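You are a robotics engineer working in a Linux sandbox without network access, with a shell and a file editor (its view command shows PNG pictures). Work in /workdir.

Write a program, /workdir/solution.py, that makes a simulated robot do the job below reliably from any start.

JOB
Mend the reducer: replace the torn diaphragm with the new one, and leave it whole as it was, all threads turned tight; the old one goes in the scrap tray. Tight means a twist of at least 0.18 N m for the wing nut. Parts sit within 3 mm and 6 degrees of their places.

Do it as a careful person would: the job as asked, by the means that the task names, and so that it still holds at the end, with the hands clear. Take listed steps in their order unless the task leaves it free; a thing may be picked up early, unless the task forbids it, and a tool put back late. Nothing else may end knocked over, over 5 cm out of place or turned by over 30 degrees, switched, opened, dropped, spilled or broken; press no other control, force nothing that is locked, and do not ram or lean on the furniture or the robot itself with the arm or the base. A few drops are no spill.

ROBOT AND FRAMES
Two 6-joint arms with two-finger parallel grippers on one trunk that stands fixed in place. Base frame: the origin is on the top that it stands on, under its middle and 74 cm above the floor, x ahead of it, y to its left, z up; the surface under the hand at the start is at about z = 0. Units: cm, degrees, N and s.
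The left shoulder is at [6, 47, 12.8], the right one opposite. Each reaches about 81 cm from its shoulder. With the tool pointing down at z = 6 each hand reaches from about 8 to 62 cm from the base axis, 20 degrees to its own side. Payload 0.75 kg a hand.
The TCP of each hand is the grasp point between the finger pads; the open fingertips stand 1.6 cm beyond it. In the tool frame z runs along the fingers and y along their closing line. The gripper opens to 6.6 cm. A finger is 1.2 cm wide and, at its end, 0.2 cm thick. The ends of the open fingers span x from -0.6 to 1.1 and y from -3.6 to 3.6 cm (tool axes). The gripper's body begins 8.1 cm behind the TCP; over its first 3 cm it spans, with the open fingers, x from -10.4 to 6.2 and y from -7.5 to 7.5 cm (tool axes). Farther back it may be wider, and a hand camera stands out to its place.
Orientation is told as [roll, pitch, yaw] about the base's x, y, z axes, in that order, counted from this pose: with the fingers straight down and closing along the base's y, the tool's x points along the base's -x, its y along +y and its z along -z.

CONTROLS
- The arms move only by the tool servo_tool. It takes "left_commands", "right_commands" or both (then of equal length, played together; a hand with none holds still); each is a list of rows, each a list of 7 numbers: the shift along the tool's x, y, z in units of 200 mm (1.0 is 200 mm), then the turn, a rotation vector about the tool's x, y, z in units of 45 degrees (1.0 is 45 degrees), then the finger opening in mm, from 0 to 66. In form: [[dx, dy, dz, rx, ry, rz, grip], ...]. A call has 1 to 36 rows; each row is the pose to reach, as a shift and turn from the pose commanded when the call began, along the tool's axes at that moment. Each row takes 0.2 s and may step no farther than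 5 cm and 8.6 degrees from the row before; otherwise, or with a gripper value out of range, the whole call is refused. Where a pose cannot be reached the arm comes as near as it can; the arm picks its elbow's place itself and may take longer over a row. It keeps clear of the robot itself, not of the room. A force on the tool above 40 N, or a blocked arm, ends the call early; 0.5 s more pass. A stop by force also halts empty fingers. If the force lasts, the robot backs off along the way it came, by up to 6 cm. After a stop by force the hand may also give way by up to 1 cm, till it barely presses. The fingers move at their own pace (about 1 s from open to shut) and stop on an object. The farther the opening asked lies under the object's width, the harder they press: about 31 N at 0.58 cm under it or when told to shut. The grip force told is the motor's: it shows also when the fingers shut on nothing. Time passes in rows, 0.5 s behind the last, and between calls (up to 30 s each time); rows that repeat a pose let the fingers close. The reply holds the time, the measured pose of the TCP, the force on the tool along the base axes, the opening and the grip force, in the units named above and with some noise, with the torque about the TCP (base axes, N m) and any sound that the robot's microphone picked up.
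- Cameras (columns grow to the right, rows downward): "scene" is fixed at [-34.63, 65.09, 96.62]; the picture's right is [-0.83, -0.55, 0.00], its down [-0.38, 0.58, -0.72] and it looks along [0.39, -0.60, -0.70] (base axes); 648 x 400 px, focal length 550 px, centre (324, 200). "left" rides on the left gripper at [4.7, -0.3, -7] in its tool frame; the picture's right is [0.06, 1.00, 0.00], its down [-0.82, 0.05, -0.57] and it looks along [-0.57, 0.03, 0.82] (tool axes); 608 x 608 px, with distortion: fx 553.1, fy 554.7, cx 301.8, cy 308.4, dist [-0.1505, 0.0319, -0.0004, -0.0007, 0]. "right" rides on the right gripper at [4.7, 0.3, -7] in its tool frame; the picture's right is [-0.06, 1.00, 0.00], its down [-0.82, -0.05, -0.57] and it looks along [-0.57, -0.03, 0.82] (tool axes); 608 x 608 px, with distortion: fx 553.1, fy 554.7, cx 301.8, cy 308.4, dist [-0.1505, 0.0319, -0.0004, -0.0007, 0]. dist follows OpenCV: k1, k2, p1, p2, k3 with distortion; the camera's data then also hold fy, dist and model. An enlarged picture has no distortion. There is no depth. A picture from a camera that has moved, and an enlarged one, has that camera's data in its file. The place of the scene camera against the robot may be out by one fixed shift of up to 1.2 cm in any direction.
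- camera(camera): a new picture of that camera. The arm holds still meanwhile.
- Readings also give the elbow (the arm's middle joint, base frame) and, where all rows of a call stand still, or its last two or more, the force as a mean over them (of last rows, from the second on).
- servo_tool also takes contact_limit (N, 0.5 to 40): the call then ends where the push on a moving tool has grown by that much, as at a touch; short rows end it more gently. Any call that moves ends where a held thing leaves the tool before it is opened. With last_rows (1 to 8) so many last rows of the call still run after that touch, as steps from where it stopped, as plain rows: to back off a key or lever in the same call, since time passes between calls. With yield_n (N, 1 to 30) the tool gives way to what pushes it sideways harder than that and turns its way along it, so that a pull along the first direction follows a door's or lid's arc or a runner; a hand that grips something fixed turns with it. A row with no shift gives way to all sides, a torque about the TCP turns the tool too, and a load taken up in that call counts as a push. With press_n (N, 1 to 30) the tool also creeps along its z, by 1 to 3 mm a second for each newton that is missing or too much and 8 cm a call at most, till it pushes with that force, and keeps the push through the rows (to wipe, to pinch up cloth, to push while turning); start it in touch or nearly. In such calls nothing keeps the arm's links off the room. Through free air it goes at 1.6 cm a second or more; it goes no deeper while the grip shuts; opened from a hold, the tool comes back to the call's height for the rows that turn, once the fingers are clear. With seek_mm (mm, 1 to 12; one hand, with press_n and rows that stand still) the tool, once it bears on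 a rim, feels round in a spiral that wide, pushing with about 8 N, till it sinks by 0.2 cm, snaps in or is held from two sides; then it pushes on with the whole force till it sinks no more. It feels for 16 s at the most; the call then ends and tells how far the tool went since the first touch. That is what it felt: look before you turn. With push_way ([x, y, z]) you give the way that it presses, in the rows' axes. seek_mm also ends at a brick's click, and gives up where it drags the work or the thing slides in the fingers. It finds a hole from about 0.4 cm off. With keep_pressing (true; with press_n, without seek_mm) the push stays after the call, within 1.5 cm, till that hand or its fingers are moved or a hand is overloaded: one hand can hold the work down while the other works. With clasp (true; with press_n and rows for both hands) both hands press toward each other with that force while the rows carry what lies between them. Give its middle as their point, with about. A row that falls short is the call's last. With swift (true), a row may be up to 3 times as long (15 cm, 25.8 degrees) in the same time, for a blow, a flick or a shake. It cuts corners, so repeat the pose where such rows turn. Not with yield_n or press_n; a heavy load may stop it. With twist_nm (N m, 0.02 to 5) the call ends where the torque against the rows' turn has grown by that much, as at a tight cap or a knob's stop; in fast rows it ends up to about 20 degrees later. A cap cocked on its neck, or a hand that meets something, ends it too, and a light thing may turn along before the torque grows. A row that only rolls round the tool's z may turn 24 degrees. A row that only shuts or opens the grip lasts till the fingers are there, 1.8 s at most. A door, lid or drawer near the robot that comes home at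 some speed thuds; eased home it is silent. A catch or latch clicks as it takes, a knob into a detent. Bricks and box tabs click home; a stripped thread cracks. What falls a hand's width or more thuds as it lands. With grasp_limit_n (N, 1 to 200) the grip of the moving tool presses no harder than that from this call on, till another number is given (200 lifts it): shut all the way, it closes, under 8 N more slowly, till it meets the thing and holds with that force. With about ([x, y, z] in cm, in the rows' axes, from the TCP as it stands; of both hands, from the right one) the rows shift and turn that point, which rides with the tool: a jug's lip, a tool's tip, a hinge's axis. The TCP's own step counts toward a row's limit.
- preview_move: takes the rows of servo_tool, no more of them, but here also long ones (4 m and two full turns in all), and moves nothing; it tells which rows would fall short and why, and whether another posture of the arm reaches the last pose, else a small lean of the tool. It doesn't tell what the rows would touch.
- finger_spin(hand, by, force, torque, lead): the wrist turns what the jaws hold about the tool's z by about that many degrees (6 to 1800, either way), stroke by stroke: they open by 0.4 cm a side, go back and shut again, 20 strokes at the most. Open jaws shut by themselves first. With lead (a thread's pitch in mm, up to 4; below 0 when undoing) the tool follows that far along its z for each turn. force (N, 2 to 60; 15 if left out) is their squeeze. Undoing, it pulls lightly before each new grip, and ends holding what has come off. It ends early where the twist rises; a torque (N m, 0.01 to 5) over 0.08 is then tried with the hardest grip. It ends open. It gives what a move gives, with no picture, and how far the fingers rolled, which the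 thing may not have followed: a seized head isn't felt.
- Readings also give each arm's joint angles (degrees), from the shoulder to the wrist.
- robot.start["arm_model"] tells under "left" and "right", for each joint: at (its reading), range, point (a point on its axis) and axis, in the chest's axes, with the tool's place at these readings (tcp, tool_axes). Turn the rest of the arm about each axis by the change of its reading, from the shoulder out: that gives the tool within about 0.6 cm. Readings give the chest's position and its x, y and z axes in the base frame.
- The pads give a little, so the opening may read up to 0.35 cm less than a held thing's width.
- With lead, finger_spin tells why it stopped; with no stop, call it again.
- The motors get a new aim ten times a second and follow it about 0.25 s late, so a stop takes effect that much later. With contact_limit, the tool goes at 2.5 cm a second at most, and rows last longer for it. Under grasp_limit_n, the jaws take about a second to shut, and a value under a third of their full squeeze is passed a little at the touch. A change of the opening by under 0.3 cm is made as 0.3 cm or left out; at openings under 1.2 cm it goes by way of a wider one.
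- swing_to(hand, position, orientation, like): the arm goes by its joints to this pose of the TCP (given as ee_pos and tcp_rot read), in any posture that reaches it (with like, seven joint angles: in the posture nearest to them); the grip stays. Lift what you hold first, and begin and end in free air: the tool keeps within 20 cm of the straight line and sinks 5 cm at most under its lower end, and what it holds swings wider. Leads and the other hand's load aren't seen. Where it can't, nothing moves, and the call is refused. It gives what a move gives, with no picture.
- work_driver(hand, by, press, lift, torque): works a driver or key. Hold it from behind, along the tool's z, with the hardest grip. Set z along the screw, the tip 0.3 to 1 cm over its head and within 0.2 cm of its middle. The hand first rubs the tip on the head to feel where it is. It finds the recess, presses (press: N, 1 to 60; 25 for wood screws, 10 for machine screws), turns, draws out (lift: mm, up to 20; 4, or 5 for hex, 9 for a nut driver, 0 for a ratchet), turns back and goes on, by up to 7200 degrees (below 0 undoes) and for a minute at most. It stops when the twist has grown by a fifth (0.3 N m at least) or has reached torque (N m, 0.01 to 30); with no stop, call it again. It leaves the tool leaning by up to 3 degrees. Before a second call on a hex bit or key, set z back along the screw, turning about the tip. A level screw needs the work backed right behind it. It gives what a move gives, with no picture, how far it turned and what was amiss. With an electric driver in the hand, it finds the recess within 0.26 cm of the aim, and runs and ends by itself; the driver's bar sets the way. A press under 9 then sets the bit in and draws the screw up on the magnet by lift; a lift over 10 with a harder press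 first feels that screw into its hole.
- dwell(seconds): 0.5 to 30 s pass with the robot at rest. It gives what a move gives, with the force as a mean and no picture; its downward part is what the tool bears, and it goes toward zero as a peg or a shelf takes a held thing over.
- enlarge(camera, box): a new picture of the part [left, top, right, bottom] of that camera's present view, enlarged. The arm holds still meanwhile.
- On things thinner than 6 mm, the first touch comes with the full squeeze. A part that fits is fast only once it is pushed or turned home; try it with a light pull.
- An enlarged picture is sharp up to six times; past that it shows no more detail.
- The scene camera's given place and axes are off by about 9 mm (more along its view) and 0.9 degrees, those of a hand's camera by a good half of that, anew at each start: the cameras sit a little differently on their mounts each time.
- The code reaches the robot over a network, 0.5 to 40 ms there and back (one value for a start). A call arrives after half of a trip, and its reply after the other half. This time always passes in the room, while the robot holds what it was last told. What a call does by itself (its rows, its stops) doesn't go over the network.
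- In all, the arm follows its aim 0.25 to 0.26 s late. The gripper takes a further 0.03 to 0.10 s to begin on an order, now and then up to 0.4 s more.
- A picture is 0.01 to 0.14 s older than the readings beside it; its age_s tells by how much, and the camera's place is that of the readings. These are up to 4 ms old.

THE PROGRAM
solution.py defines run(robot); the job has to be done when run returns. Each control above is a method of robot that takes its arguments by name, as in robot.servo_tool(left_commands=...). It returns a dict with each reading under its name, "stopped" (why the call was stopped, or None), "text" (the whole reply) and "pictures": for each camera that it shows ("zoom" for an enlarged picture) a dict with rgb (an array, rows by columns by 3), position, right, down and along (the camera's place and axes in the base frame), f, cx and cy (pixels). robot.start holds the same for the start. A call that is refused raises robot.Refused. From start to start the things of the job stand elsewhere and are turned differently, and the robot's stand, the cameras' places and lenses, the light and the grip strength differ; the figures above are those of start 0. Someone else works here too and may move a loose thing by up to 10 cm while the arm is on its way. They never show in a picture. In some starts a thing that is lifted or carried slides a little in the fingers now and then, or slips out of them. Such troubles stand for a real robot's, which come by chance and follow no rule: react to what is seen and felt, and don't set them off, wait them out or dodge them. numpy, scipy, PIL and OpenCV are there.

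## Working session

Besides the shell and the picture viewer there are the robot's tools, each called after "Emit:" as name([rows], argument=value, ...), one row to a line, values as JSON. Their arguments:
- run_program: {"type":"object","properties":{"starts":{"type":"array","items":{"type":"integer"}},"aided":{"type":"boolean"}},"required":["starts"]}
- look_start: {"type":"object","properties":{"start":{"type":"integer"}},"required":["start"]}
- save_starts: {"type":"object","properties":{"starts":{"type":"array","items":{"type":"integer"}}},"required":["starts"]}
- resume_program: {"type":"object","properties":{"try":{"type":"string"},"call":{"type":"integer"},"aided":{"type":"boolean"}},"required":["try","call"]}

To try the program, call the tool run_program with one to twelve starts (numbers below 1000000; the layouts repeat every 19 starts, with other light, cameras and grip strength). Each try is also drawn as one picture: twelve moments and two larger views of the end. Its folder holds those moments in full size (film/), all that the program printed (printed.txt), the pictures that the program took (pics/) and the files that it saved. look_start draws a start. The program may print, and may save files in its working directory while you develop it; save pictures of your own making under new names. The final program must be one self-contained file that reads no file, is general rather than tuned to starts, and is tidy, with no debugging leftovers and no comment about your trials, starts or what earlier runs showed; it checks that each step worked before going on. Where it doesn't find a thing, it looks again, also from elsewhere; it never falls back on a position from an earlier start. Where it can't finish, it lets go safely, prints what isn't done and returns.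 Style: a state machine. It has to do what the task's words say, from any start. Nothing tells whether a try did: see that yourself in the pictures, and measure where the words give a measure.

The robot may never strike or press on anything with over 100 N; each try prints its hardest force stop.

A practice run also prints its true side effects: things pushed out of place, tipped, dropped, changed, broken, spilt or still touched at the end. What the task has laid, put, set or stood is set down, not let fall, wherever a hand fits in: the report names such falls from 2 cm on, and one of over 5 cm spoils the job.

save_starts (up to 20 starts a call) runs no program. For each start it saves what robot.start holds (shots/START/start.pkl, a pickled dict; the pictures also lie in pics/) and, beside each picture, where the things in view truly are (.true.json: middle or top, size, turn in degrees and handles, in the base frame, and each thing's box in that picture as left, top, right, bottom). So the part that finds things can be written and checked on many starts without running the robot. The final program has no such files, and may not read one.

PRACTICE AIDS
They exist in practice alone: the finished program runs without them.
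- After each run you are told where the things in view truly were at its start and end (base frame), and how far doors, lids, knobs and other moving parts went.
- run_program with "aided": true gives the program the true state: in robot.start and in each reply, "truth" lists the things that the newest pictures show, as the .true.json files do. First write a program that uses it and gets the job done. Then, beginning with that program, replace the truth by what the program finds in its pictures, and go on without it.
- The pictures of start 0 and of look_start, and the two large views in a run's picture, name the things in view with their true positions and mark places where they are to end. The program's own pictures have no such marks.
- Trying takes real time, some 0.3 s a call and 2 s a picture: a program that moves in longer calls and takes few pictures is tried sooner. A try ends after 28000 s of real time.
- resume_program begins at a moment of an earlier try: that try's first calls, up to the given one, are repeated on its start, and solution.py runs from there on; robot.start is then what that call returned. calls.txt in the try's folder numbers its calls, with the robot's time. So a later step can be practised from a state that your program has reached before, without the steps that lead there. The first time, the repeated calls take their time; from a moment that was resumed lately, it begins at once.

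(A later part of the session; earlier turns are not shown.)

View /workdir/tmp/m.png

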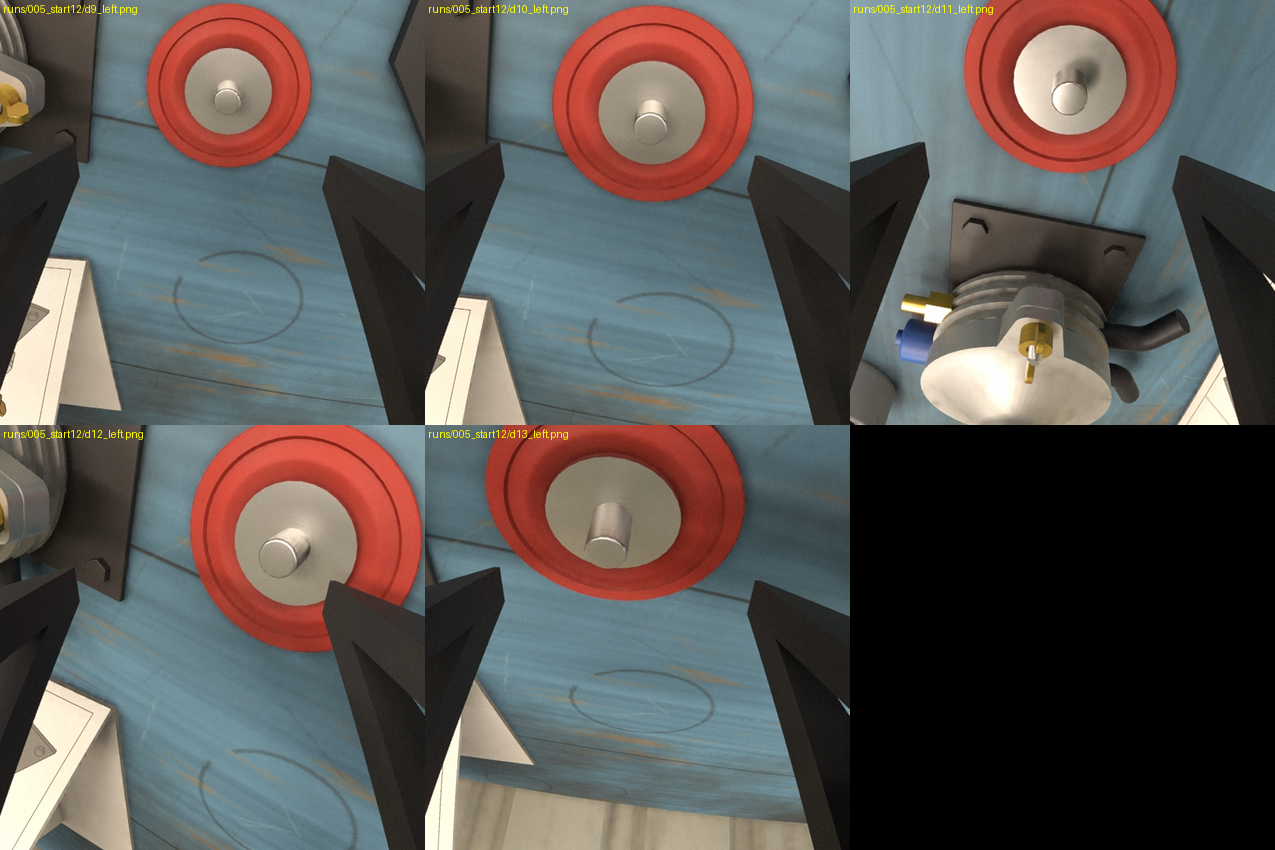

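```bash
cd /workdir && ls -la . src runs && cat build.py && cat src/geom.py
```

```text
.:
total 112
drwxr-xr-x  8 agent agent  4096 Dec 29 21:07 .
drwxr-xr-x 22 root  root   4096 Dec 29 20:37 ..
-rw-r--r--  1 agent agent   462 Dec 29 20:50 build.py
-rw-r--r--  1 agent agent   848 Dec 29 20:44 crop.py
-rw-r--r--  1 agent agent  2268 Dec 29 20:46 dev.py
-rw-r--r--  1 agent agent  1561 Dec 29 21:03 e1.py
-rw-r--r--  1 agent agent  1810 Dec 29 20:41 lib0.py
-rw-r--r--  1 agent agent   660 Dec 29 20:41 mont.py
drwxr-xr-x  2 agent agent  4096 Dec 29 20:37 pics
-rw-r--r--  1 agent agent  1224 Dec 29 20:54 plot.py
drwxr-xr-x 13 agent agent  4096 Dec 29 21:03 runs
drwxr-xr-x 21 agent agent  4096 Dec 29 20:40 shots
-rw-r--r--  1 agent agent 20765 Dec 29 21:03 solution.py
drwxr-xr-x  2 agent agent  4096 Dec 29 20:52 src
drwxr-xr-x  3 agent agent  4096 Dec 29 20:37 start0
-rw-r--r--  1 agent agent   759 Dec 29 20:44 t1.py
-rw-r--r--  1 agent agent  1500 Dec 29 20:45 t2.py
-rw-r--r--  1 agent agent  2060 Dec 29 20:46 t3.py
-rw-r--r--  1 agent agent  2779 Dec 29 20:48 t4.py
-rw-r--r--  1 agent agent  2003 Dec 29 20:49 t5.py
-rw-r--r--  1 agent agent   509 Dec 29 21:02 t6.py
-rw-r--r--  1 agent agent  1611 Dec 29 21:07 t7.py
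drwxr-xr-x  2 agent agent  4096 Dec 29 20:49 tmp

runs:
total 52
drwxr-xr-x 13 agent agent 4096 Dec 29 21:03 .
drwxr-xr-x  8 agent agent 4096 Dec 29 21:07 ..
drwxr-xr-x  4 agent agent 4096 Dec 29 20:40 002_start12
drwxr-xr-x  4 agent agent 4096 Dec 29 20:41 003_start12
drwxr-xr-x  4 agent agent 4096 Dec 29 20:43 004_start12
drwxr-xr-x  4 agent agent 4096 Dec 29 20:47 005_start12
drwxr-xr-x  4 agent agent 4096 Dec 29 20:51 006_start12
drwxr-xr-x  4 agent agent 4096 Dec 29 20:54 007_start12
drwxr-xr-x  4 agent agent 4096 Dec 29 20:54 007_start4
drwxr-xr-x  4 agent agent 4096 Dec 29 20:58 008_start12
drwxr-xr-x  4 agent agent 4096 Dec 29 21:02 009_start12
drwxr-xr-x  4 agent agent 4096 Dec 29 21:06 010_start12
drwxr-xr-x  4 agent agent 4096 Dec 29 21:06 010_start7

src:
total 36
drwxr-xr-x 2 agent agent  4096 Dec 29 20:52 .
drwxr-xr-x 8 agent agent  4096 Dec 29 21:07 ..
-rw-r--r-- 1 agent agent  3544 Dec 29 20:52 arm.py
-rw-r--r-- 1 agent agent  2816 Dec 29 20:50 chain.py
-rw-r--r-- 1 agent agent 12879 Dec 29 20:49 geom.py
-rw-r--r-- 1 agent agent  1747 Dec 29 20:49 models.py
import sys,re
def build(parts,extra=None):
    out=[]
    for p in parts:
        s=open(f'/workdir/src/{p}.py').read()
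        s=re.sub(r'(?m)^from (geom|models|chain|arm|world|job) import \*\n','',s)
        out.append(s.strip('\n'))
    if extra: out.append(open(extra).read())
    open('/workdir/solution.py','w').write('\n\n\n'.join(out).rstrip('\n')+'\n')
if __name__=='__main__':
    build(sys.argv[1].split(','),sys.argv[2] if len(sys.argv)>2 else None)
import numpy as np
import cv2
from scipy.spatial import ConvexHull
from scipy.spatial.transform import Rotation

# ---------------------------------------------------------------- poses (4 x 4, cm and degrees)


def pose(place=(0, 0, 0), axes=None):
    out = np.eye(4)
    out[:3, 3] = place
    if axes is not None:
        out[:3, :3] = axes
    return out


def turn(vector):
    return Rotation.from_rotvec(np.asarray(vector, float), degrees=True).as_matrix()


def flat(x, y, z=0.0, yaw=0.0):
    return pose((x, y, z), turn((0, 0, yaw)))


def inv(p):
    return pose(-p[:3, :3].T @ p[:3, 3], p[:3, :3].T)


def apply(p, points):
    return np.asarray(points, float) @ p[:3, :3].T + p[:3, 3]


def step_pose(step):
    return pose(step[:3], turn(step[3:]))


def pose_step(p):
    return np.r_[p[:3, 3], Rotation.from_matrix(p[:3, :3]).as_rotvec(degrees=True)]


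def yaw_of(p):
    return np.degrees(np.arctan2(p[1, 0] - p[0, 1], p[0, 0] + p[1, 1]))


def tilt_of(p):
    return np.degrees(np.arccos(np.clip(p[2, 2], -1, 1)))


def wrap(angle, period=360.0):
    return (angle + period / 2) % period - period / 2


def norm(v):
    return float(np.linalg.norm(v))


# ---------------------------------------------------------------- shapes made of convex solids


def lathe(profile, centre=(0, 0), sides=48, phase=0.0):
    """Corners of a solid turned about z; the profile lists (radius, height)."""
    a = np.radians(phase + np.arange(sides) * 360 / sides)
    return np.vstack([np.c_[centre[0] + r * np.cos(a), centre[1] + r * np.sin(a), np.full(sides, z)]
                      for r, z in profile])


def prism(outline, low, high):
    return np.array([(x, y, z) for z in (low, high) for x, y in outline], float)


def slab(half_x, half_y, low, high):
    return prism([(-half_x, -half_y), (half_x, -half_y), (half_x, half_y), (-half_x, half_y)], low, high)


def paired(corners):
    """A solid and its twin half a turn round."""
    return [corners, corners * (-1, -1, 1)]


class Shape:
    """Convex solids; those in `drawn` give edges to look for, and all of them hide what lies behind."""

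    def __init__(self, drawn, plain=(), crease=35.0):
        self.planes, self.spheres, edges, first = [], [], [], 0
        for k, corners in enumerate(list(drawn) + list(plain)):
            hull = ConvexHull(corners)
            self.planes.append(np.unique(hull.equations.round(5), axis=0))
            middle = (corners.max(0) + corners.min(0)) / 2
            self.spheres.append((middle, np.linalg.norm(corners - middle, axis=1).max()))
            if k < len(drawn):
                for face, others in enumerate(hull.neighbors):
                    for away, other in enumerate(others):
                        n1, n2 = hull.equations[face, :3], hull.equations[other, :3]
                        if other > face and n1 @ n2 < 0.99999:
                            edges.append(np.r_[np.delete(hull.simplices[face], away) + first, n1, n2])
                first += len(corners)
        if edges:
            edges = np.array(edges)
            self.corners = np.vstack(drawn)
            self.ends = edges[:, :2].astype(int)
            self.n1, self.n2 = edges[:, 2:5], edges[:, 5:]
            self.sharp = (self.n1 * self.n2).sum(1) < np.cos(np.radians(crease))

    def hides(self, eye, points):
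        """Which of the points are hidden from the eye (both in the shape's frame)."""
        rays = points - eye
        length = np.linalg.norm(rays, axis=1)
        hidden = np.zeros(len(points), bool)
        for planes, (middle, radius) in zip(self.planes, self.spheres):
            along = rays @ (middle - eye) / length
            near = np.flatnonzero(~hidden & (norm(middle - eye) ** 2 - along ** 2 < radius ** 2))
            if len(near):
                height = planes[:, :3] @ eye + planes[:, 3] + 0.004
                slope = rays[near] @ planes[:, :3].T
                t = -height / np.where(np.abs(slope) < 1e-9, 1e-9, slope)
                enter = np.where(slope < 0, t, 0).max(1)
                leave = np.where(slope >= 0, t, np.inf).min(1)
                hidden[near] = (enter < leave) & (enter < 1)
        return hidden

    def outline(self, eye, spacing):
        """Points on the edges that show from the eye, about `spacing` radians apart, and their directions."""
        a, b = self.corners[self.ends[:, 0]], self.corners[self.ends[:, 1]]
        front1, front2 = ((eye - a) * self.n1).sum(1) > 0, ((eye - a) * self.n2).sum(1) > 0
        shown = np.flatnonzero((front1 != front2) | (self.sharp & front1))
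        a, b = a[shown], b[shown]
        span = np.linalg.norm(np.cross(a - eye, b - eye), axis=1) / ((a - eye) * (b - eye)).sum(1).clip(1e-3)
        total = np.r_[0, np.cumsum(span.clip(1e-6, 2))]
        marks = np.arange(spacing / 2, total[-1], spacing)
        k = np.searchsorted(total, marks) - 1
        part = (marks - total[k]) / (total[k + 1] - total[k])
        points = a[k] + part[:, None] * (b[k] - a[k])
        seen = ~self.hides(eye, points)
        self.last = (shown[k][seen], part[seen])
        return points[seen], ((b - a) / np.linalg.norm(b - a, axis=1)[:, None])[k][seen]


# ---------------------------------------------------------------- pictures


class View:
    """One picture with its lens. All poses handed to it are in the camera's frame."""

    def __init__(self, picture):
        self.rgb = np.ascontiguousarray(picture["rgb"])
        self.focal = np.array([picture["f"], picture.get("fy", picture["f"])], float)
        self.centre = np.array([picture["cx"], picture["cy"]], float) - 0.5
        self.dist = np.array(picture.get("dist", np.zeros(5)), float)
        self.size = np.array(self.rgb.shape[1::-1])
        self.told = pose(picture["position"], Rotation.from_matrix(
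            np.array([picture["right"], picture["down"], picture["along"]], float).T).as_matrix())
        tone = 100 * np.sqrt(cv2.GaussianBlur(self.rgb.astype(np.float32), (0, 0), 0.8) / 255 + 0.02)
        r, g, b = cv2.split(tone)
        self.tone = cv2.merge([(r + g + b) / 3, 0.9 * (r - b), 1.3 * (g - (r + b) / 2)])

    def project(self, points):
        x, y = (points[:, :2] / points[:, 2:].clip(0.5)).T.clip(-1.3, 1.3)
        k1, k2, p1, p2, k3 = self.dist
        rr = x * x + y * y
        gain = 1 + rr * (k1 + rr * (k2 + rr * k3))
        return np.c_[x * gain + 2 * p1 * x * y + p2 * (rr + 2 * x * x),
                     y * gain + p1 * (rr + 2 * y * y) + 2 * p2 * x * y] * self.focal + self.centre

    def rays(self, pixels):
        lens = np.array([[self.focal[0], 0, self.centre[0]], [0, self.focal[1], self.centre[1]], [0, 0, 1]])
        plane = cv2.undistortPoints(np.asarray(pixels, float).reshape(-1, 1, 2), lens, self.dist)[:, 0]
        return np.c_[plane, np.ones(len(plane))]

    def inside(self, pixels, margin=3):
        return ((pixels > margin) & (pixels < self.size - 1 - margin)).all(1)

    def edges(self, shape, at, blockers=(), gap=4.0):
        """Visible edge points of a shape: in its own frame, in the picture, and their normals there."""
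        points, ways = shape.outline(inv(at)[:3, 3], gap / self.focal[0])
        seen = apply(at, points)
        pixels = self.project(seen)
        keep = self.inside(pixels)
        for other, other_at in blockers:
            back = inv(other_at)
            keep[keep] = ~other.hides(back[:3, 3], apply(back, seen[keep]))
        ahead = self.project(seen + 0.01 * ways @ at[:3, :3].T) - pixels
        normals = ahead[:, ::-1] * (1, -1) / np.linalg.norm(ahead, axis=1).clip(1e-9)[:, None]
        shape.last = (shape.last[0][keep], shape.last[1][keep])
        return points[keep], pixels[keep], normals[keep]

    def nearest_edges(self, pixels, normals, reach):
        """Offset along each normal of the likeliest edge within reach, and its strength from 0 to 1."""
        span = int(np.ceil(reach)) + 2
        steps = np.arange(-span, span + 1, dtype=float)
        line = pixels[:, None] + steps[None, :, None] * normals[:, None]
        side = (normals[:, ::-1] * (1, -1))[:, None]
        profile = sum(cv2.remap(self.tone, (line + s * side).astype(np.float32), None, cv2.INTER_LINEAR,
                                borderMode=cv2.BORDER_REPLICATE) for s in (-1.5, 0, 1.5)) / 3
        slope = np.linalg.norm(profile[:, 2:] - profile[:, :-2], axis=2) / 2
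        left, mid, right = slope[:, :-2], slope[:, 1:-1], slope[:, 2:]
        strength = np.where((mid > left) & (mid >= right), mid ** 2 / (mid ** 2 + 1.5 ** 2), 0)
        best = (strength * np.exp(-0.5 * (steps[2:-2] / (0.7 * reach)) ** 2)).argmax(1)
        rows = np.arange(len(pixels))
        left, mid, right = left[rows, best], mid[rows, best], right[rows, best]
        fine = 0.5 * (right - left) / (2 * mid - left - right).clip(1e-6)
        return steps[2:-2][best] + fine.clip(-0.5, 0.5), strength[rows, best]

    def fit(self, shape, at, sigma, blockers=(), reach=8.0):
        """Settles a shape's edges on the picture's, keeping within about sigma (own frame) of the start."""
        start, prior = at, np.diag(1 / np.square(np.asarray(sigma, float)))
        found = Fit(at)
        for near in np.r_[np.geomspace(reach, 2.0, 6), 2.0]:
            points, pixels, normals = self.edges(shape, at, blockers)
            if len(points) < 12:
                return Fit(at)
            offset, strength = self.nearest_edges(pixels, normals, near)
            goal = pixels + offset[:, None] * normals
            slopes = np.stack([((self.project(apply(at @ step_pose(s), points)) - pixels) * normals).sum(1)
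                               for s in 0.01 * np.eye(6)], axis=1) / 0.01
            for _ in range(3):
                miss = ((goal - self.project(apply(at, points))) * normals).sum(1)
                weight = 0.25 * strength ** 2 / (1 + (miss / (0.4 * near)) ** 2) ** 2
                info = slopes.T @ (slopes * weight[:, None])
                at = at @ step_pose(np.linalg.solve(
                    info + prior, slopes.T @ (weight * miss) - prior @ pose_step(inv(start) @ at)))
            found = Fit(at, float(np.mean(strength * np.exp(-0.5 * (miss / 1.0) ** 2))), len(points), info)
        return found

    def response(self, shrink):
        """For each of twelve edge directions, how much each pixel looks like such an edge."""
        small = cv2.resize(self.tone, None, fx=1 / shrink, fy=1 / shrink, interpolation=cv2.INTER_AREA)
        gx, gy = cv2.Sobel(small, cv2.CV_32F, 1, 0) / 8, cv2.Sobel(small, cv2.CV_32F, 0, 1) / 8
        xx, xy, yy = (gx * gx).sum(2), (gx * gy).sum(2), (gy * gy).sum(2)
        maps = []
        for a in np.arange(12) * np.pi / 12:
            power = xx * np.cos(a) ** 2 + 2 * xy * np.cos(a) * np.sin(a) + yy * np.sin(a) ** 2
            like = (power / (xx + yy + 1e-6)) ** 4 * (xx + yy) / (xx + yy + 2.0 ** 2)
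            like = cv2.GaussianBlur(cv2.dilate(like.astype(np.float32), np.ones((2, 2))), (0, 0), 0.8)
            maps.append(like - 0.7 * cv2.blur(like, (9, 9)))
        return maps

    def search(self, shape, guesses, window, sigma, blockers=(), shrink=3, tries=4):
        """Slides each guess over the picture by up to `window` pixels, then fits the best few."""
        span = int(window / shrink)
        maps = [cv2.copyMakeBorder(m, span, span + 1, span, span + 1, cv2.BORDER_CONSTANT, value=0)
                for m in self.response(shrink)]
        ranked = []
        for at in guesses:
            points, pixels, normals = self.edges(shape, at, blockers)
            if len(points) < 12:
                continue
            pick = np.linspace(0, len(points) - 1, min(len(points), 220)).astype(int)
            bins = np.round(np.arctan2(normals[pick, 1], normals[pick, 0]) / np.pi * 12).astype(int) % 12
            cells = np.round((pixels[pick] + 0.5) / shrink - 0.5).astype(int)
            votes = sum(maps[b][v:v + 2 * span + 1, u:u + 2 * span + 1] for b, (u, v) in zip(bins, cells))
            middle = apply(at, points).mean(0)
            for _ in range(2):
                v, u = np.unravel_index(votes.argmax(), votes.shape)
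                ray = self.rays(self.project(middle[None]) + shrink * np.array([u - span, v - span]))[0]
                ranked.append((votes[v, u] / len(pick), pose(ray * middle[2] - middle) @ at))
                votes[max(v - 4, 0):v + 5, max(u - 4, 0):u + 5] = -np.inf
        ranked.sort(key=lambda item: -item[0])
        fits = [self.fit(shape, at, sigma, blockers, 3.0 * shrink) for _, at in ranked[:tries]]
        return max(fits, key=lambda f: f.score, default=Fit(guesses[0]))


class Fit:
    """A shape's pose in a picture, the share of its edges that were found, their number, and its certainty."""

    def __init__(self, at, score=0.0, count=0, info=None):
        self.at, self.score, self.count = at, score, count
        self.info = np.zeros((6, 6)) if info is None else info
```

```bash
cd /workdir && cat src/models.py src/chain.py src/arm.py && cat dev.py && cat t3.py && cat t5.py && cat e1.py
```

```text
from geom import *

# ---------------------------------------------------------------- the parts (own frames: origin under the middle, z up)

STUD_Y, STUD_TOP, SEAT_Z, LUG_TOP = 6.6, 7.1, 5.0, 5.6


def lying(profile, y, z, sides, phase=0.0):
    """A turned solid whose axis points along -x."""
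    c = lathe(profile, sides=sides, phase=phase)
    return np.c_[-c[:, 2], c[:, 0] + y, c[:, 1] + z]


def lugs(low, high):
    a = np.radians(np.linspace(16, 90, 5))
    side = [(1.72, 4.55)] + list(zip(0.43 + 0.6 * np.cos(a), 6.9 + 0.6 * np.sin(a)))
    return paired(prism(side + [(-x, y) for x, y in side], low, high))


def base_solids():
    bolts = [lathe([(0.61, 0.3), (0.61, 0.74)], (x, y), 6, 30) for x in (-3.7, 3.7) for y in (-7.2, 7.2)]
    return [slab(4.99, 8.48, 0, 0.37), *bolts, lying([(1.34, 4), (1.34, 7.0), (1.15, 7.2)], -2.0, 1.9, 20)]


def stud_solids():
    return paired(lathe([(0.3, 4.9), (0.3, STUD_TOP - 0.15), (0.19, STUD_TOP)], (0, STUD_Y), 14))


def knob_solid(lift):
    return lathe([(1.6, 2.0 + lift), (1.6, 4.0 + lift), (1.4, 4.2 + lift)], sides=36)


def dome_solid(low, lift):
    return lathe([(5.2, low), (5.2, 0.6 + lift), (4.0, 1.5 + lift), (1.6, 2.3 + lift)], sides=64)


def nut_solids():
    wing = [(0.5, 0.12), (1.19, 0.4), (1.58, 1.09), (1.51, 1.6), (1.06, 1.69), (0.5, 0.89)]
    return [lathe([(0.7, 0.01), (0.7, 0.9)], sides=24),
            *paired(np.array([(x, y, z) for y, z in wing for x in (-0.145, 0.145)]))]


BODY_FILL = [lathe([(4.9, 0.4), (4.9, 3.9)], sides=24), lying([(0.8, 4), (0.8, 5.7), (0.45, 7.2)], 2.1, 2.4, 8)]
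CLOSED = Shape(base_solids() + stud_solids() + [dome_solid(4.0, SEAT_Z), knob_solid(SEAT_Z), *lugs(4.0, LUG_TOP)],
               BODY_FILL)
NUT = Shape(nut_solids())
from geom import *

# ---------------------------------------------------------------- the arm's kinematics

DOWN = np.diag([-1.0, 1.0, -1.0])
JOINTS = [0, 1, 3, 4, 5, 6]


def told_pose(reply, side):
    angles = reply[side + "_tcp_rot"]
    return pose(reply[side + "_ee_pos"], Rotation.from_euler("xyz", angles, degrees=True).as_matrix() @ DOWN)


def gap_between(goal, now):
    """Shift and turn, along the base's axes, that lead from one pose to the other."""
    return np.r_[goal[:3, 3] - now[:3, 3], Rotation.from_matrix(goal[:3, :3] @ now[:3, :3].T).as_rotvec(degrees=True)]


class Chain:
    def __init__(self, start, side):
        model = start["arm_model"][side]
        self.at = np.array(model["at"], float)[JOINTS]
        self.range = np.array(model["range"], float)[JOINTS]
        self.points = np.array(model["point"], float)[JOINTS] + start["chest position"]
        axes = np.array(model["axis"], float)[JOINTS]
        self.axes = axes / np.linalg.norm(axes, axis=1)[:, None]
        self.tool = pose(np.add(model["tcp"], start["chest position"]),
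                         Rotation.from_matrix(np.array(model["tool_axes"], float).T).as_matrix())

    def frames(self, q):
        """The tool's pose, and each joint's axis and a point on it."""
        spins = Rotation.from_rotvec(self.axes * (q - self.at)[:, None], degrees=True).as_matrix()
        total, axes, points = np.eye(4), [], []
        for spin, axis, point in zip(spins, self.axes, self.points):
            axes.append(total[:3, :3] @ axis)
            points.append(apply(total, point))
            total = total @ pose(point - spin @ point, spin)
        return total @ self.tool, np.array(axes), np.array(points)

    def forward(self, q):
        return self.frames(q)[0]

    def slopes(self, q):
        tool, axes, points = self.frames(q)
        return tool, np.vstack([np.radians(np.cross(axes, tool[:3, 3] - points)).T, axes.T])

    def inverse(self, goal, q):
        q = np.array(q, float)
        for _ in range(40):
            tool, slopes = self.slopes(q)
            change = np.linalg.solve(slopes.T @ slopes + 1e-5 * np.eye(6), slopes.T @ gap_between(goal, tool))
            q += change * min(1.0, 15.0 / max(norm(change), 1e-9))
            if norm(change) < 1e-4:
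                break
        return q

    def read(self, reply, side):
        """Joint angles from a reply; the finer pose reading makes up for their rounding."""
        q = np.array(reply[side + "_joint angles"], float)[JOINTS]
        tool, slopes = self.slopes(q)
        weight = 1 / np.array([0.01, 0.01, 0.01, 0.04, 0.04, 0.04])
        a = slopes * weight[:, None]
        return q + np.linalg.solve(a.T @ a + np.eye(6) / 0.04 ** 2,
                                   a.T @ (gap_between(told_pose(reply, side), tool) * weight))
from chain import *

BAND = np.array([0.2, 0.8, 0.42, 0.25, 0.3, 0.2])
SAG = np.array([0.0, -0.9, -0.3, 0.0, 0.0, 0.0])


class Arm:
    """One arm. Its poses are true ones: the readings, put right by what the hand camera has seen."""

    def __init__(self, robot, side):
        self.robot, self.side, self.chain = robot, side, Chain(robot.start, side)
        self.offsets, self.shift = np.zeros(6), np.zeros(3)
        self.lead = np.zeros(6)
        self.grip = 66.0
        self.note(robot.start)

    def note(self, reply):
        self.reply, self.q = reply, self.chain.read(reply, self.side)
        self.gap = reply[self.side + "_finger_gap"]
        self.force = np.array(reply.get(self.side + "_mean force", reply[self.side + "_contact_force"]), float)

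    @property
    def tool(self):
        return pose(self.shift) @ self.chain.forward(self.q + self.offsets)

    def joints_for(self, goal, near):
        return self.chain.inverse(pose(-self.shift) @ goal, near + self.offsets) - self.offsets

    def play(self, path, hold=0, **options):
        """Runs joint targets as rows, leading each joint through its friction band."""
        back = inv(self.chain.forward(self.q + self.lead + SAG))
        rows, before, lead = [], self.q, self.lead.copy()
        for q in path:
            moving = np.abs(q - before) > 0.02
            lead[moving] = (np.sign(q - before) * BAND)[moving]
            step = pose_step(back @ self.chain.forward(q + lead + SAG))
            rows.append([*(step[:3] / 20).tolist(), *(step[3:] / 45).tolist(), float(self.grip)])
            before = q
        start = self.q
        reply = self.robot.servo_tool(**{self.side + "_commands": rows + rows[-1:] * hold}, **options)
        self.note(reply)
        slid = (self.q - start) * np.sign(lead) > 0.06
        self.lead = np.where(slid & moving, lead, np.clip(path[-1] + lead - self.q, -BAND, BAND))
        return reply

    def move(self, goal, pace=3.0, hold=0, **options):
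        """A straight move at `pace` cm a row."""
        start = self.tool
        way = gap_between(goal, start)
        count = max(1, int(np.ceil(max(norm(way[:3]) / pace, norm(way[3:]) / 6.5))))
        path, q = [], self.q
        for part in np.arange(1, count + 1) / count:
            q = self.joints_for(pose(start[:3, 3] + part * way[:3], turn(part * way[3:]) @ start[:3, :3]), q)
            path.append(q)
        return self.play(path, hold, **options)

    def nudge(self, way, close, **options):
        """A small shift by the three big joints alone; a joint whose share is slight stays put."""
        slopes = self.chain.slopes(self.q + self.offsets)[1][:3, :3] / np.array(close)[:, None]
        wanted, best = way / close, None
        for used in ([0], [1], [2], [0, 1], [0, 2], [1, 2], [0, 1, 2]):
            change = np.zeros(6)
            change[used] = np.linalg.lstsq(slopes[:, used], wanted, rcond=None)[0]
            cost = norm(slopes @ change[:3] - wanted) ** 2 + 0.25 * len(used)
            if best is None or cost < best[0]:
                best = cost, change
        return self.play([self.q + best[1]], 1, **options)

    def settle(self, goal, close=(0.04, 0.04, 0.1), tries=8):
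        for k in range(tries):
            way = gap_between(goal, self.tool)
            if norm(way[3:]) > (1.0 if k < 3 else 2.0) or norm(way[:3]) > 0.7:
                self.move(goal, hold=1)
            elif norm(way[:3] / close) > 1:
                self.nudge(way[:3], close)
            else:
                return k
        return tries
import sys; sys.path.insert(0,'/workdir/src')
from geom import *
import pickle, json
from PIL import Image, ImageDraw
from scipy.optimize import least_squares
def draw(view,items,scale=2,box=None,gap=3):
    box=box or (0,0,*view.size)
    im=Image.fromarray(view.rgb).crop(box); im=im.resize((int(im.width*scale),int(im.height*scale)),Image.BICUBIC); d=ImageDraw.Draw(im)
    cols=[(0,255,0),(255,0,255),(0,255,255),(255,255,0),(255,0,0),(0,0,255)]
    for k,(sh,at) in enumerate(items):
        if not hasattr(sh,'corners'): continue
        _,px,_=view.edges(sh,at,[it for j,it in enumerate(items) if j!=k],gap)
        for u,v in (px-box[:2]+.5)*scale: d.rectangle([u-.5,v-.5,u+.5,v+.5],fill=cols[k%6])
    return im
def sheet(ims,out,cols=2):
    w=max(i.width for i in ims); h=max(i.height for i in ims)
    W=Image.new('RGB',(w*cols,h*((len(ims)+cols-1)//cols)))
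    for k,i in enumerate(ims): W.paste(i,((k%cols)*w,(k//cols)*h))
    W.save(out)
def loadpic(f):
    p=json.load(open(f+'.json')); p['rgb']=np.asarray(Image.open(f+'.png').convert('RGB')); return p
def bundle(make,P,free,data,iters=4,verbose=True,reach=(5,3,2,2)):
    """make(P)->(drawn,plain); data: list of [view,at,blockers]"""
    for it in range(iters):
        sh=Shape(*make(P)); cor=[]
        for v,at,bl in data:
            pts,px,n=v.edges(sh,at,bl); e,t=sh.last
            off,s=v.nearest_edges(px,n,reach[min(it,len(reach)-1)])
            cor.append((sh.ends[e],t,px+off[:,None]*n,n,s))
        x0=np.r_[[P[k] for k in free],np.zeros(6*len(data))]
        def res(x):
            Q=dict(P); Q.update(zip(free,x)); C=np.vstack(make(Q)[0]); out=[(x[:len(free)]-x0[:len(free)])*2, x[len(free):]*0.05]
            for k,((v,at,bl),(e,t,g,n,s)) in enumerate(zip(data,cor)):
                p=C[e[:,0]]*(1-t[:,None])+C[e[:,1]]*t[:,None]
                out.append(s*((v.project(apply(at@step_pose(x[len(free)+6*k:][:6]),p))-g)*n).sum(1))
            return np.concatenate(out)
        s=least_squares(res,x0,loss='cauchy',f_scale=0.7,max_nfev=12)
        P.update(zip(free,s.x))
        for k,d in enumerate(data): d[1]=d[1]@step_pose(s.x[len(free)+6*k:][:6])
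        if verbose: print(it,'median',np.median(np.abs(s.fun)).round(3),{k:round(float(P[k]),3) for k in free})
    return P
from dev import *
P=dict(px=4.9,py=8.4,pz=0.4,R=5.2,zc=5.6,zf=4.2,kr=1.6,kz=9.2,kc=0.18,lx=1.65,ly=4.9,lr=0.9,sz=7.0,sr=0.3,bx=3.65,by=7.1,br=0.65,bz=0.8,sy=-1.9,sh=2.4,sR=1.25,sx=7.5,iy=2.1,ih=2.4,ir=0.45,ix=7.2,hr=0.7,hz=6.4,S=6.6,la=20,fin=5.0)
def alongx(c,y,z): return np.c_[-c[:,2],c[:,0]+y,c[:,1]+z]
def make(P):
    g=type('o',(),P)
    a=np.radians(np.linspace(g.la,180-g.la,9))
    lug=[(-g.lx,g.ly),(g.lx,g.ly)]+list(zip(g.lr*np.cos(a),g.S+g.lr*np.sin(a)))
    drawn=[slab(g.px,g.py,0,g.pz),lathe([(g.R,g.zf),(g.R,g.zc),(4.0,6.5),(1.6,7.3)],sides=64),lathe([(g.kr,7),(g.kr,g.kz-g.kc),(g.kr-g.kc,g.kz)]),*paired(prism(lug,g.zf,g.zc)),
      *paired(lathe([(g.sr,5),(g.sr,g.sz)],(0,g.S),16)),*paired(lathe([(g.hr,5.6),(g.hr,g.hz)],(0,g.S),24)),
      alongx(lathe([(g.sR,4),(g.sR,g.sx)],sides=24),g.sy,g.sh),alongx(lathe([(g.ir,6),(g.ir,g.ix)],sides=16),g.iy,g.ih),
      *[lathe([(g.br,0.4),(g.br,g.bz)],(a*g.bx,b*g.by),6) for a in (-1,1) for b in (-1,1)]]
    return drawn,[lathe([(g.fin,0.4),(g.fin,4.2)],sides=24)]
def fingers(gap):
    return Shape([],[np.array([(x,s*(gap/2+y),z) for x,y,z in [(.6,0,1.9),(-.5,0,1.9),(.6,.2,1.9),(-.5,.2,1.9),(-1.1,0,-5),(1.3,0,-5),(-1.1,3.3,-5),(1.3,3.3,-5)]]) for s in (-1,1)])
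MOUNT=pose((4.78,-0.45+0.37,-7.06),Rotation.from_matrix(np.array([[0.06,0.998,-0.002],[-0.816,0.048,-0.576],[-0.575,0.036,0.818]]).T).as_matrix())
if __name__=='__main__':
    L=pickle.load(open('runs/004_start12/log.pkl','rb'))
    sh=Shape(*make(P)); data=[]
    import time
    for n in ['v0','v1','v2','v3','v4','v5','v6','v7','v9','v10','v11']:
        v=View(L[n]['pictures']['left']); bl=[(fingers(6.6),inv(MOUNT))]
        t=time.time()
        f=v.search(sh,[inv(v.told)@flat(14.5,14,dz,y) for y in range(-12,13,3) for dz in (-1,0,1)],120,[2,2,2,5,5,8],bl)
        print(n,round(f.score,2),f.count,pose_step(v.told@f.at).round(2),round(time.time()-t,2))
        data.append([v,f.at,bl])
    sheet([draw(v,[(sh,at)]+bl,1) for v,at,bl in data[:6]],'tmp/m.png',3)
    pickle.dump([d[1] for d in data],open('tmp/at.pkl','wb'))
from dev import *
from models import *
from t3 import fingers, MOUNT
from lib0 import rpy2R
st=pickle.load(open('shots/12/start.pkl','rb')); M=st['arm_model']['left']
def fk(q):
    T=np.eye(4)
    for j in (0,1,3,4,5,6):
        R=turn(np.array(M['axis'][j])/norm(M['axis'][j])*(q[j]-M['at'][j])); p=np.array(M['point'][j]); T=T@pose(p-R@p,R)
    return pose((0,0,12.8))@T@pose(M['tcp'],Rotation.from_matrix(np.array(M['tool_axes']).T).as_matrix())
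bl=[(fingers(6.6),inv(MOUNT))]; D=[]
for run,names in (('004',['v0','v1','v2','v3','v4','v5','v6','v7','v9','v10','v11']),('005',[f'v{k}' for k in range(9)])):
    L=pickle.load(open(f'runs/{run}_start12/log.pkl','rb'))
    for n in names:
        v=View(L[n]['pictures']['left']); r=L[n]['read']
        f=v.search(CLOSED,[inv(v.told)@flat(14.5,14,dz,y) for y in range(-12,13,3) for dz in (-1,0,1)],120,[2,2,2,5,5,8],bl)
        f=v.fit(CLOSED,f.at,[2,2,2,5,5,8],bl+[(NUT,f.at@flat(0,s*6.6,5.6)) for s in (-1,1)],3)
        read=pose(r['left_ee_pos'],rpy2R(r['left_tcp_rot'])); q=np.array(r['left_joint angles'])
        true=flat(14.5,14)@inv(f.at)@inv(MOUNT)
        e=np.r_[true[:3,3]-read[:3,3],Rotation.from_matrix(true[:3,:3]@read[:3,:3].T).as_rotvec(degrees=True)]
        print(run,n,round(f.score,2),q,'fkerr',pose_step(inv(read)@fk(q)).round(2),'err',e.round(2))
        D.append((q,read,flat(14.5,14)@inv(f.at)))
pickle.dump(D,open('tmp/kin.pkl','wb'))
J=[0,1,3,4,5,6]
def res(x,D):
    out=[]
    for q,read,cam in D:
        dq=np.zeros(7); dq[J]=x[:6]
        T=fk(q+dq)@inv(fk(q))@read@MOUNT@step_pose(x[6:12])
        T=T@inv(MOUNT); C=cam@inv(MOUNT)
        out.append(np.r_[C[:3,3]-T[:3,3],Rotation.from_matrix(C[:3,:3]@T[:3,:3].T).as_rotvec(degrees=True)])
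    return np.array(out)
D2=[d for d in D if tilt_of(d[1])>170]
s=least_squares(lambda x:np.r_[(res(x,D2)/[.1,.1,.1,.3,.3,.3]).ravel(),x/np.r_[[3]*6,[.4]*3,[.5]*3]],np.zeros(12))
np.set_printoptions(suppress=True,linewidth=200)
print(s.x.round(2)); print(res(s.x,D).round(2))
def run(robot):
    global BAND
    np.set_printoptions(suppress=True,linewidth=200,precision=2)
    a=Arm(robot,'left'); rng=np.random.default_rng(1)
    a.move(pose((16,30,26),DOWN))
    BAND=np.array([0.14,0.65,0.28,0.04,0.04,0.1])
    def wig(q): return [q+[0,0,0,0,0,1.5],q]
    def full(G): a.play(wig(a.joints_for(G,a.q)))
    def full_nowig(G): a.play([a.joints_for(G,a.q)],1)
    def wrist(G,gain=1.0,w=True):
        e=gap_between(G,a.tool); J=a.chain.slopes(a.q)[1]; used=[3,4]+([1] if abs(e[2])>0.12 else [])
        d=np.zeros(6); d[used]=gain*np.linalg.lstsq(J[:3,used],e[:3],rcond=None)[0]
        if 1 not in used: d[1]=0
        a.lead_save=a.lead.copy()
        a.play(wig(a.q+d) if w else [a.q+d]*2)
    def wrist7(G): wrist(G,0.7)
    def wristn(G): wrist(G,1.0,False)
    for f in (full,full_nowig,wrist,wrist7,wristn):
        E=[];D=[];T=[]
        for c in ((14.5,3,15),(20,28,12),(22,0,15)):
            for k in range(3):
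                G=pose(np.array(c)+rng.normal(size=3)*0.5,DOWN); a.move(pose((0,0,2))@G); a.move(G,pace=1,hold=1)
                e=[]
                for i in range(5):
                    e.append(norm(gap_between(G,a.tool)[:2])); f(G)
                e.append(norm(gap_between(G,a.tool)[:2])); E.append(e); T.append(norm(gap_between(G,a.tool)[3:]))
                G2=pose((0,0,-0.5))@a.tool; G2[:2,3]=G[:2,3]; a.move(G2,pace=0.25,hold=0); g=gap_between(G2,a.tool); D.append((norm(g[:2]),g[2]))
        print(f.__name__,'rms',np.sqrt(np.mean(np.square(E),0)),'tilt',np.max(T).round(1),'descent',np.array(D).T)
```

```bash
cd /workdir && ls runs/004_start12/pics | head -40; ls runs/005_start12/pics | head -60; ls runs/006_start12/pics | head -60; cat t7.py; cat mont.py crop.py; python3 -c "
import pickle
for r in ('004','005','006'):
    try:
        L=pickle.load(open(f'runs/{r}_start12/log.pkl','rb')); print(r, list(L.keys()) if isinstance(L,dict) else len(L))
    except Exception as e: print(r,e)
"
```

```text
000_left.json
000_left.png
000_right.json
000_right.png
000_scene.json
000_scene.png
003_left.json
003_left.png
006_left.json
006_left.png
008_left.json
008_left.png
011_left.json
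011_left.png
013_left.json
013_left.png
016_left.json
016_left.png
018_left.json
018_left.png
021_left.json
021_left.png
023_left.json
023_left.png
026_left.json
026_left.png
028_left.json
028_left.png
030_left.json
030_left.png
034_left.json
034_left.png
036_left.json
036_left.png
038_left.json
038_left.png
041_left.json
041_left.png
043_left.json
043_left.png
000_left.json
000_left.png
000_right.json
000_right.png
000_scene.json
000_scene.png
003_left.json
003_left.png
004_zoom.json
004_zoom.png
007_left.json
007_left.png
008_zoom.json
008_zoom.png
010_left.json
010_left.png
011_zoom.json
011_zoom.png
014_left.json
014_left.png
015_zoom.json
015_zoom.png
017_left.json
017_left.png
018_zoom.json
018_zoom.png
021_left.json
021_left.png
022_zoom.json
022_zoom.png
025_left.json
025_left.png
026_zoom.json
026_zoom.png
028_left.json
028_left.png
029_zoom.json
029_zoom.png
032_left.json
032_left.png
033_zoom.json
033_zoom.png
036_left.json
036_left.png
039_left.json
039_left.png
041_left.json
041_left.png
044_left.json
044_left.png
046_left.json
046_left.png
000_left.json
000_left.png
000_right.json
000_right.png
000_scene.json
000_scene.png
from dev import *
from t3 import MOUNT
import t3
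np.set_printoptions(suppress=True,linewidth=200,precision=3)
M=MOUNT@step_pose(np.array([-0.04,0.11,-0.55,0.44,0.22,-0.1])); print(M[:3,3])
M=pose((0,0,-0.25-(M[2,3]-MOUNT[2,3])))@M; print(M[:3,3])
L=pickle.load(open('runs/004_start12/log.pkl','rb'))
v=View(L['g30']['pictures']['left'])
def back(px,y): 
    r=M[:3,:3]@v.rays([px])[0]; return M[:3,3]+r*(y-M[1,3])/r[1]
# triangulate points/lines from the two openings
def proj(P): return v.project(apply(inv(M),[P]))[0]
obs={'A':[(-1,6.6,106,203),(1,6.6,472,222),(-1,2.99,206,207),(1,2.99,373,216)],'B':[(-1,6.6,113,251),(1,6.6,461,268),(-1,2.99,208,255),(1,2.99,368,263)],
'apex':[(-1,6.6,69,285),(1,6.6,502,306),(-1,2.99,180,291),(1,2.99,393,300)],'Aout':[(-1,6.6,98,202.5),(1,6.6,479,222.5),(-1,2.99,198,206.5),(1,2.99,380,216)]}
for k,o in obs.items():
    f=lambda x:np.concatenate([proj([x[0],x[1]+s*(g/2+x[3]),x[2]])-[u,w] for s,g,u,w in o])
    s=least_squares(f,[0,0,1,0]); print(k,s.x,s.fun.round(1))
lines={'Bline':('B',[(-1,2.99,118,604),(1,2.99,429,604),(-1,6.6,2,560),(1,6.6,519,470)]),'Aoutline':('Aout',[(-1,2.99,2,278),(1,2.99,605,323),(-1,6.6,2,232),(1,6.6,605,273)]),'Aline':('A',[(-1,2.99,60,345),(1,2.99,515,370),(-1,6.6,2,262),(1,6.6,605,313)])}
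for k,(n,o) in lines.items():
    x=least_squares(lambda x:np.concatenate([proj([x[0],x[1]+s*(g/2+x[3]),x[2]])-[u,w] for s,g,u,w in obs[n]]),[0,0,1,0]).x
    f=lambda p:np.concatenate([proj([x[0]+p[0]*t,x[1]+s*(g/2+x[3]+p[1]*t),x[2]-t])-[u,w] for (s,g,u,w),t in zip(o,p[2:])])
    s=least_squares(f,[0,0,2,2,2,2]); print(k,s.x,s.fun.round(1))
import sys
from PIL import Image, ImageDraw
def mont(files,out,cols=2,scale=1.0):
    ims=[Image.open(f).convert('RGB') for f in files]
    if scale!=1: ims=[i.resize((int(i.width*scale),int(i.height*scale)),Image.LANCZOS) for i in ims]
    w=max(i.width for i in ims); h=max(i.height for i in ims)
    W=Image.new('RGB',(w*cols,h*((len(ims)+cols-1)//cols)))
    d=ImageDraw.Draw(W)
    for k,i in enumerate(ims):
        W.paste(i,((k%cols)*w,(k//cols)*h)); d.text(((k%cols)*w+3,(k//cols)*h+3),'/'.join(files[k].split('/')[-3:]),fill=(255,255,0))
    W.save(out)
if __name__=='__main__':
    mont(sys.argv[4:],sys.argv[1],int(sys.argv[2]),float(sys.argv[3]))
import sys
from PIL import Image, ImageDraw
def crop(f,box,scale,out,grid=20):
    im=Image.open(f).convert('RGB').crop(box); im=im.resize((int(im.width*scale),int(im.height*scale)),Image.BICUBIC)
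    d=ImageDraw.Draw(im)
    if grid:
        for x in range((box[0]//grid+1)*grid,box[2],grid):
            X=(x-box[0]+.5)*scale; d.line([X,0,X,8],fill=(0,255,0)); d.text((X+2,8),str(x),fill=(0,255,0))
            for y in range((box[1]//grid+1)*grid,box[3],grid):
                Y=(y-box[1]+.5)*scale; d.ellipse([X-1,Y-1,X+1,Y+1],fill=(0,255,0))
        for y in range((box[1]//grid+1)*grid,box[3],grid):
            Y=(y-box[1]+.5)*scale; d.text((2,Y-5),str(y),fill=(0,255,0))
    im.save(out)
if __name__=='__main__':
    crop(sys.argv[1],tuple(map(int,sys.argv[2:6])),float(sys.argv[6]),sys.argv[7],int(sys.argv[8]) if len(sys.argv)>8 else 20)
004 ['v0', 'v1', 'v2', 'v3', 'v4', 'v5', 'v6', 'v7', 'v8', 'v9', 'v10', 'v11', 'g50', 'g40', 'g30', 'g20', 'g10', 'g0', 'end']
005 ['v0', 'z0', 'v1', 'z1', 'v2', 'z2', 'v3', 'z3', 'v4', 'z4', 'v5', 'z5', 'v6', 'z6', 'v7', 'z7', 'v8', 'z8', 'd9', 'd10', 'd11', 'd12', 'd13', 'end']
006 98
```

```bash
cd /workdir && python3 mont.py tmp/m.png 3 0.8 shots/0/pics/000_left.png shots/0/pics/000_right.png shots/5/pics/000_left.png shots/7/pics/000_right.png shots/12/pics/000_left.png shots/15/pics/000_right.png
```

```text
(no output)
```

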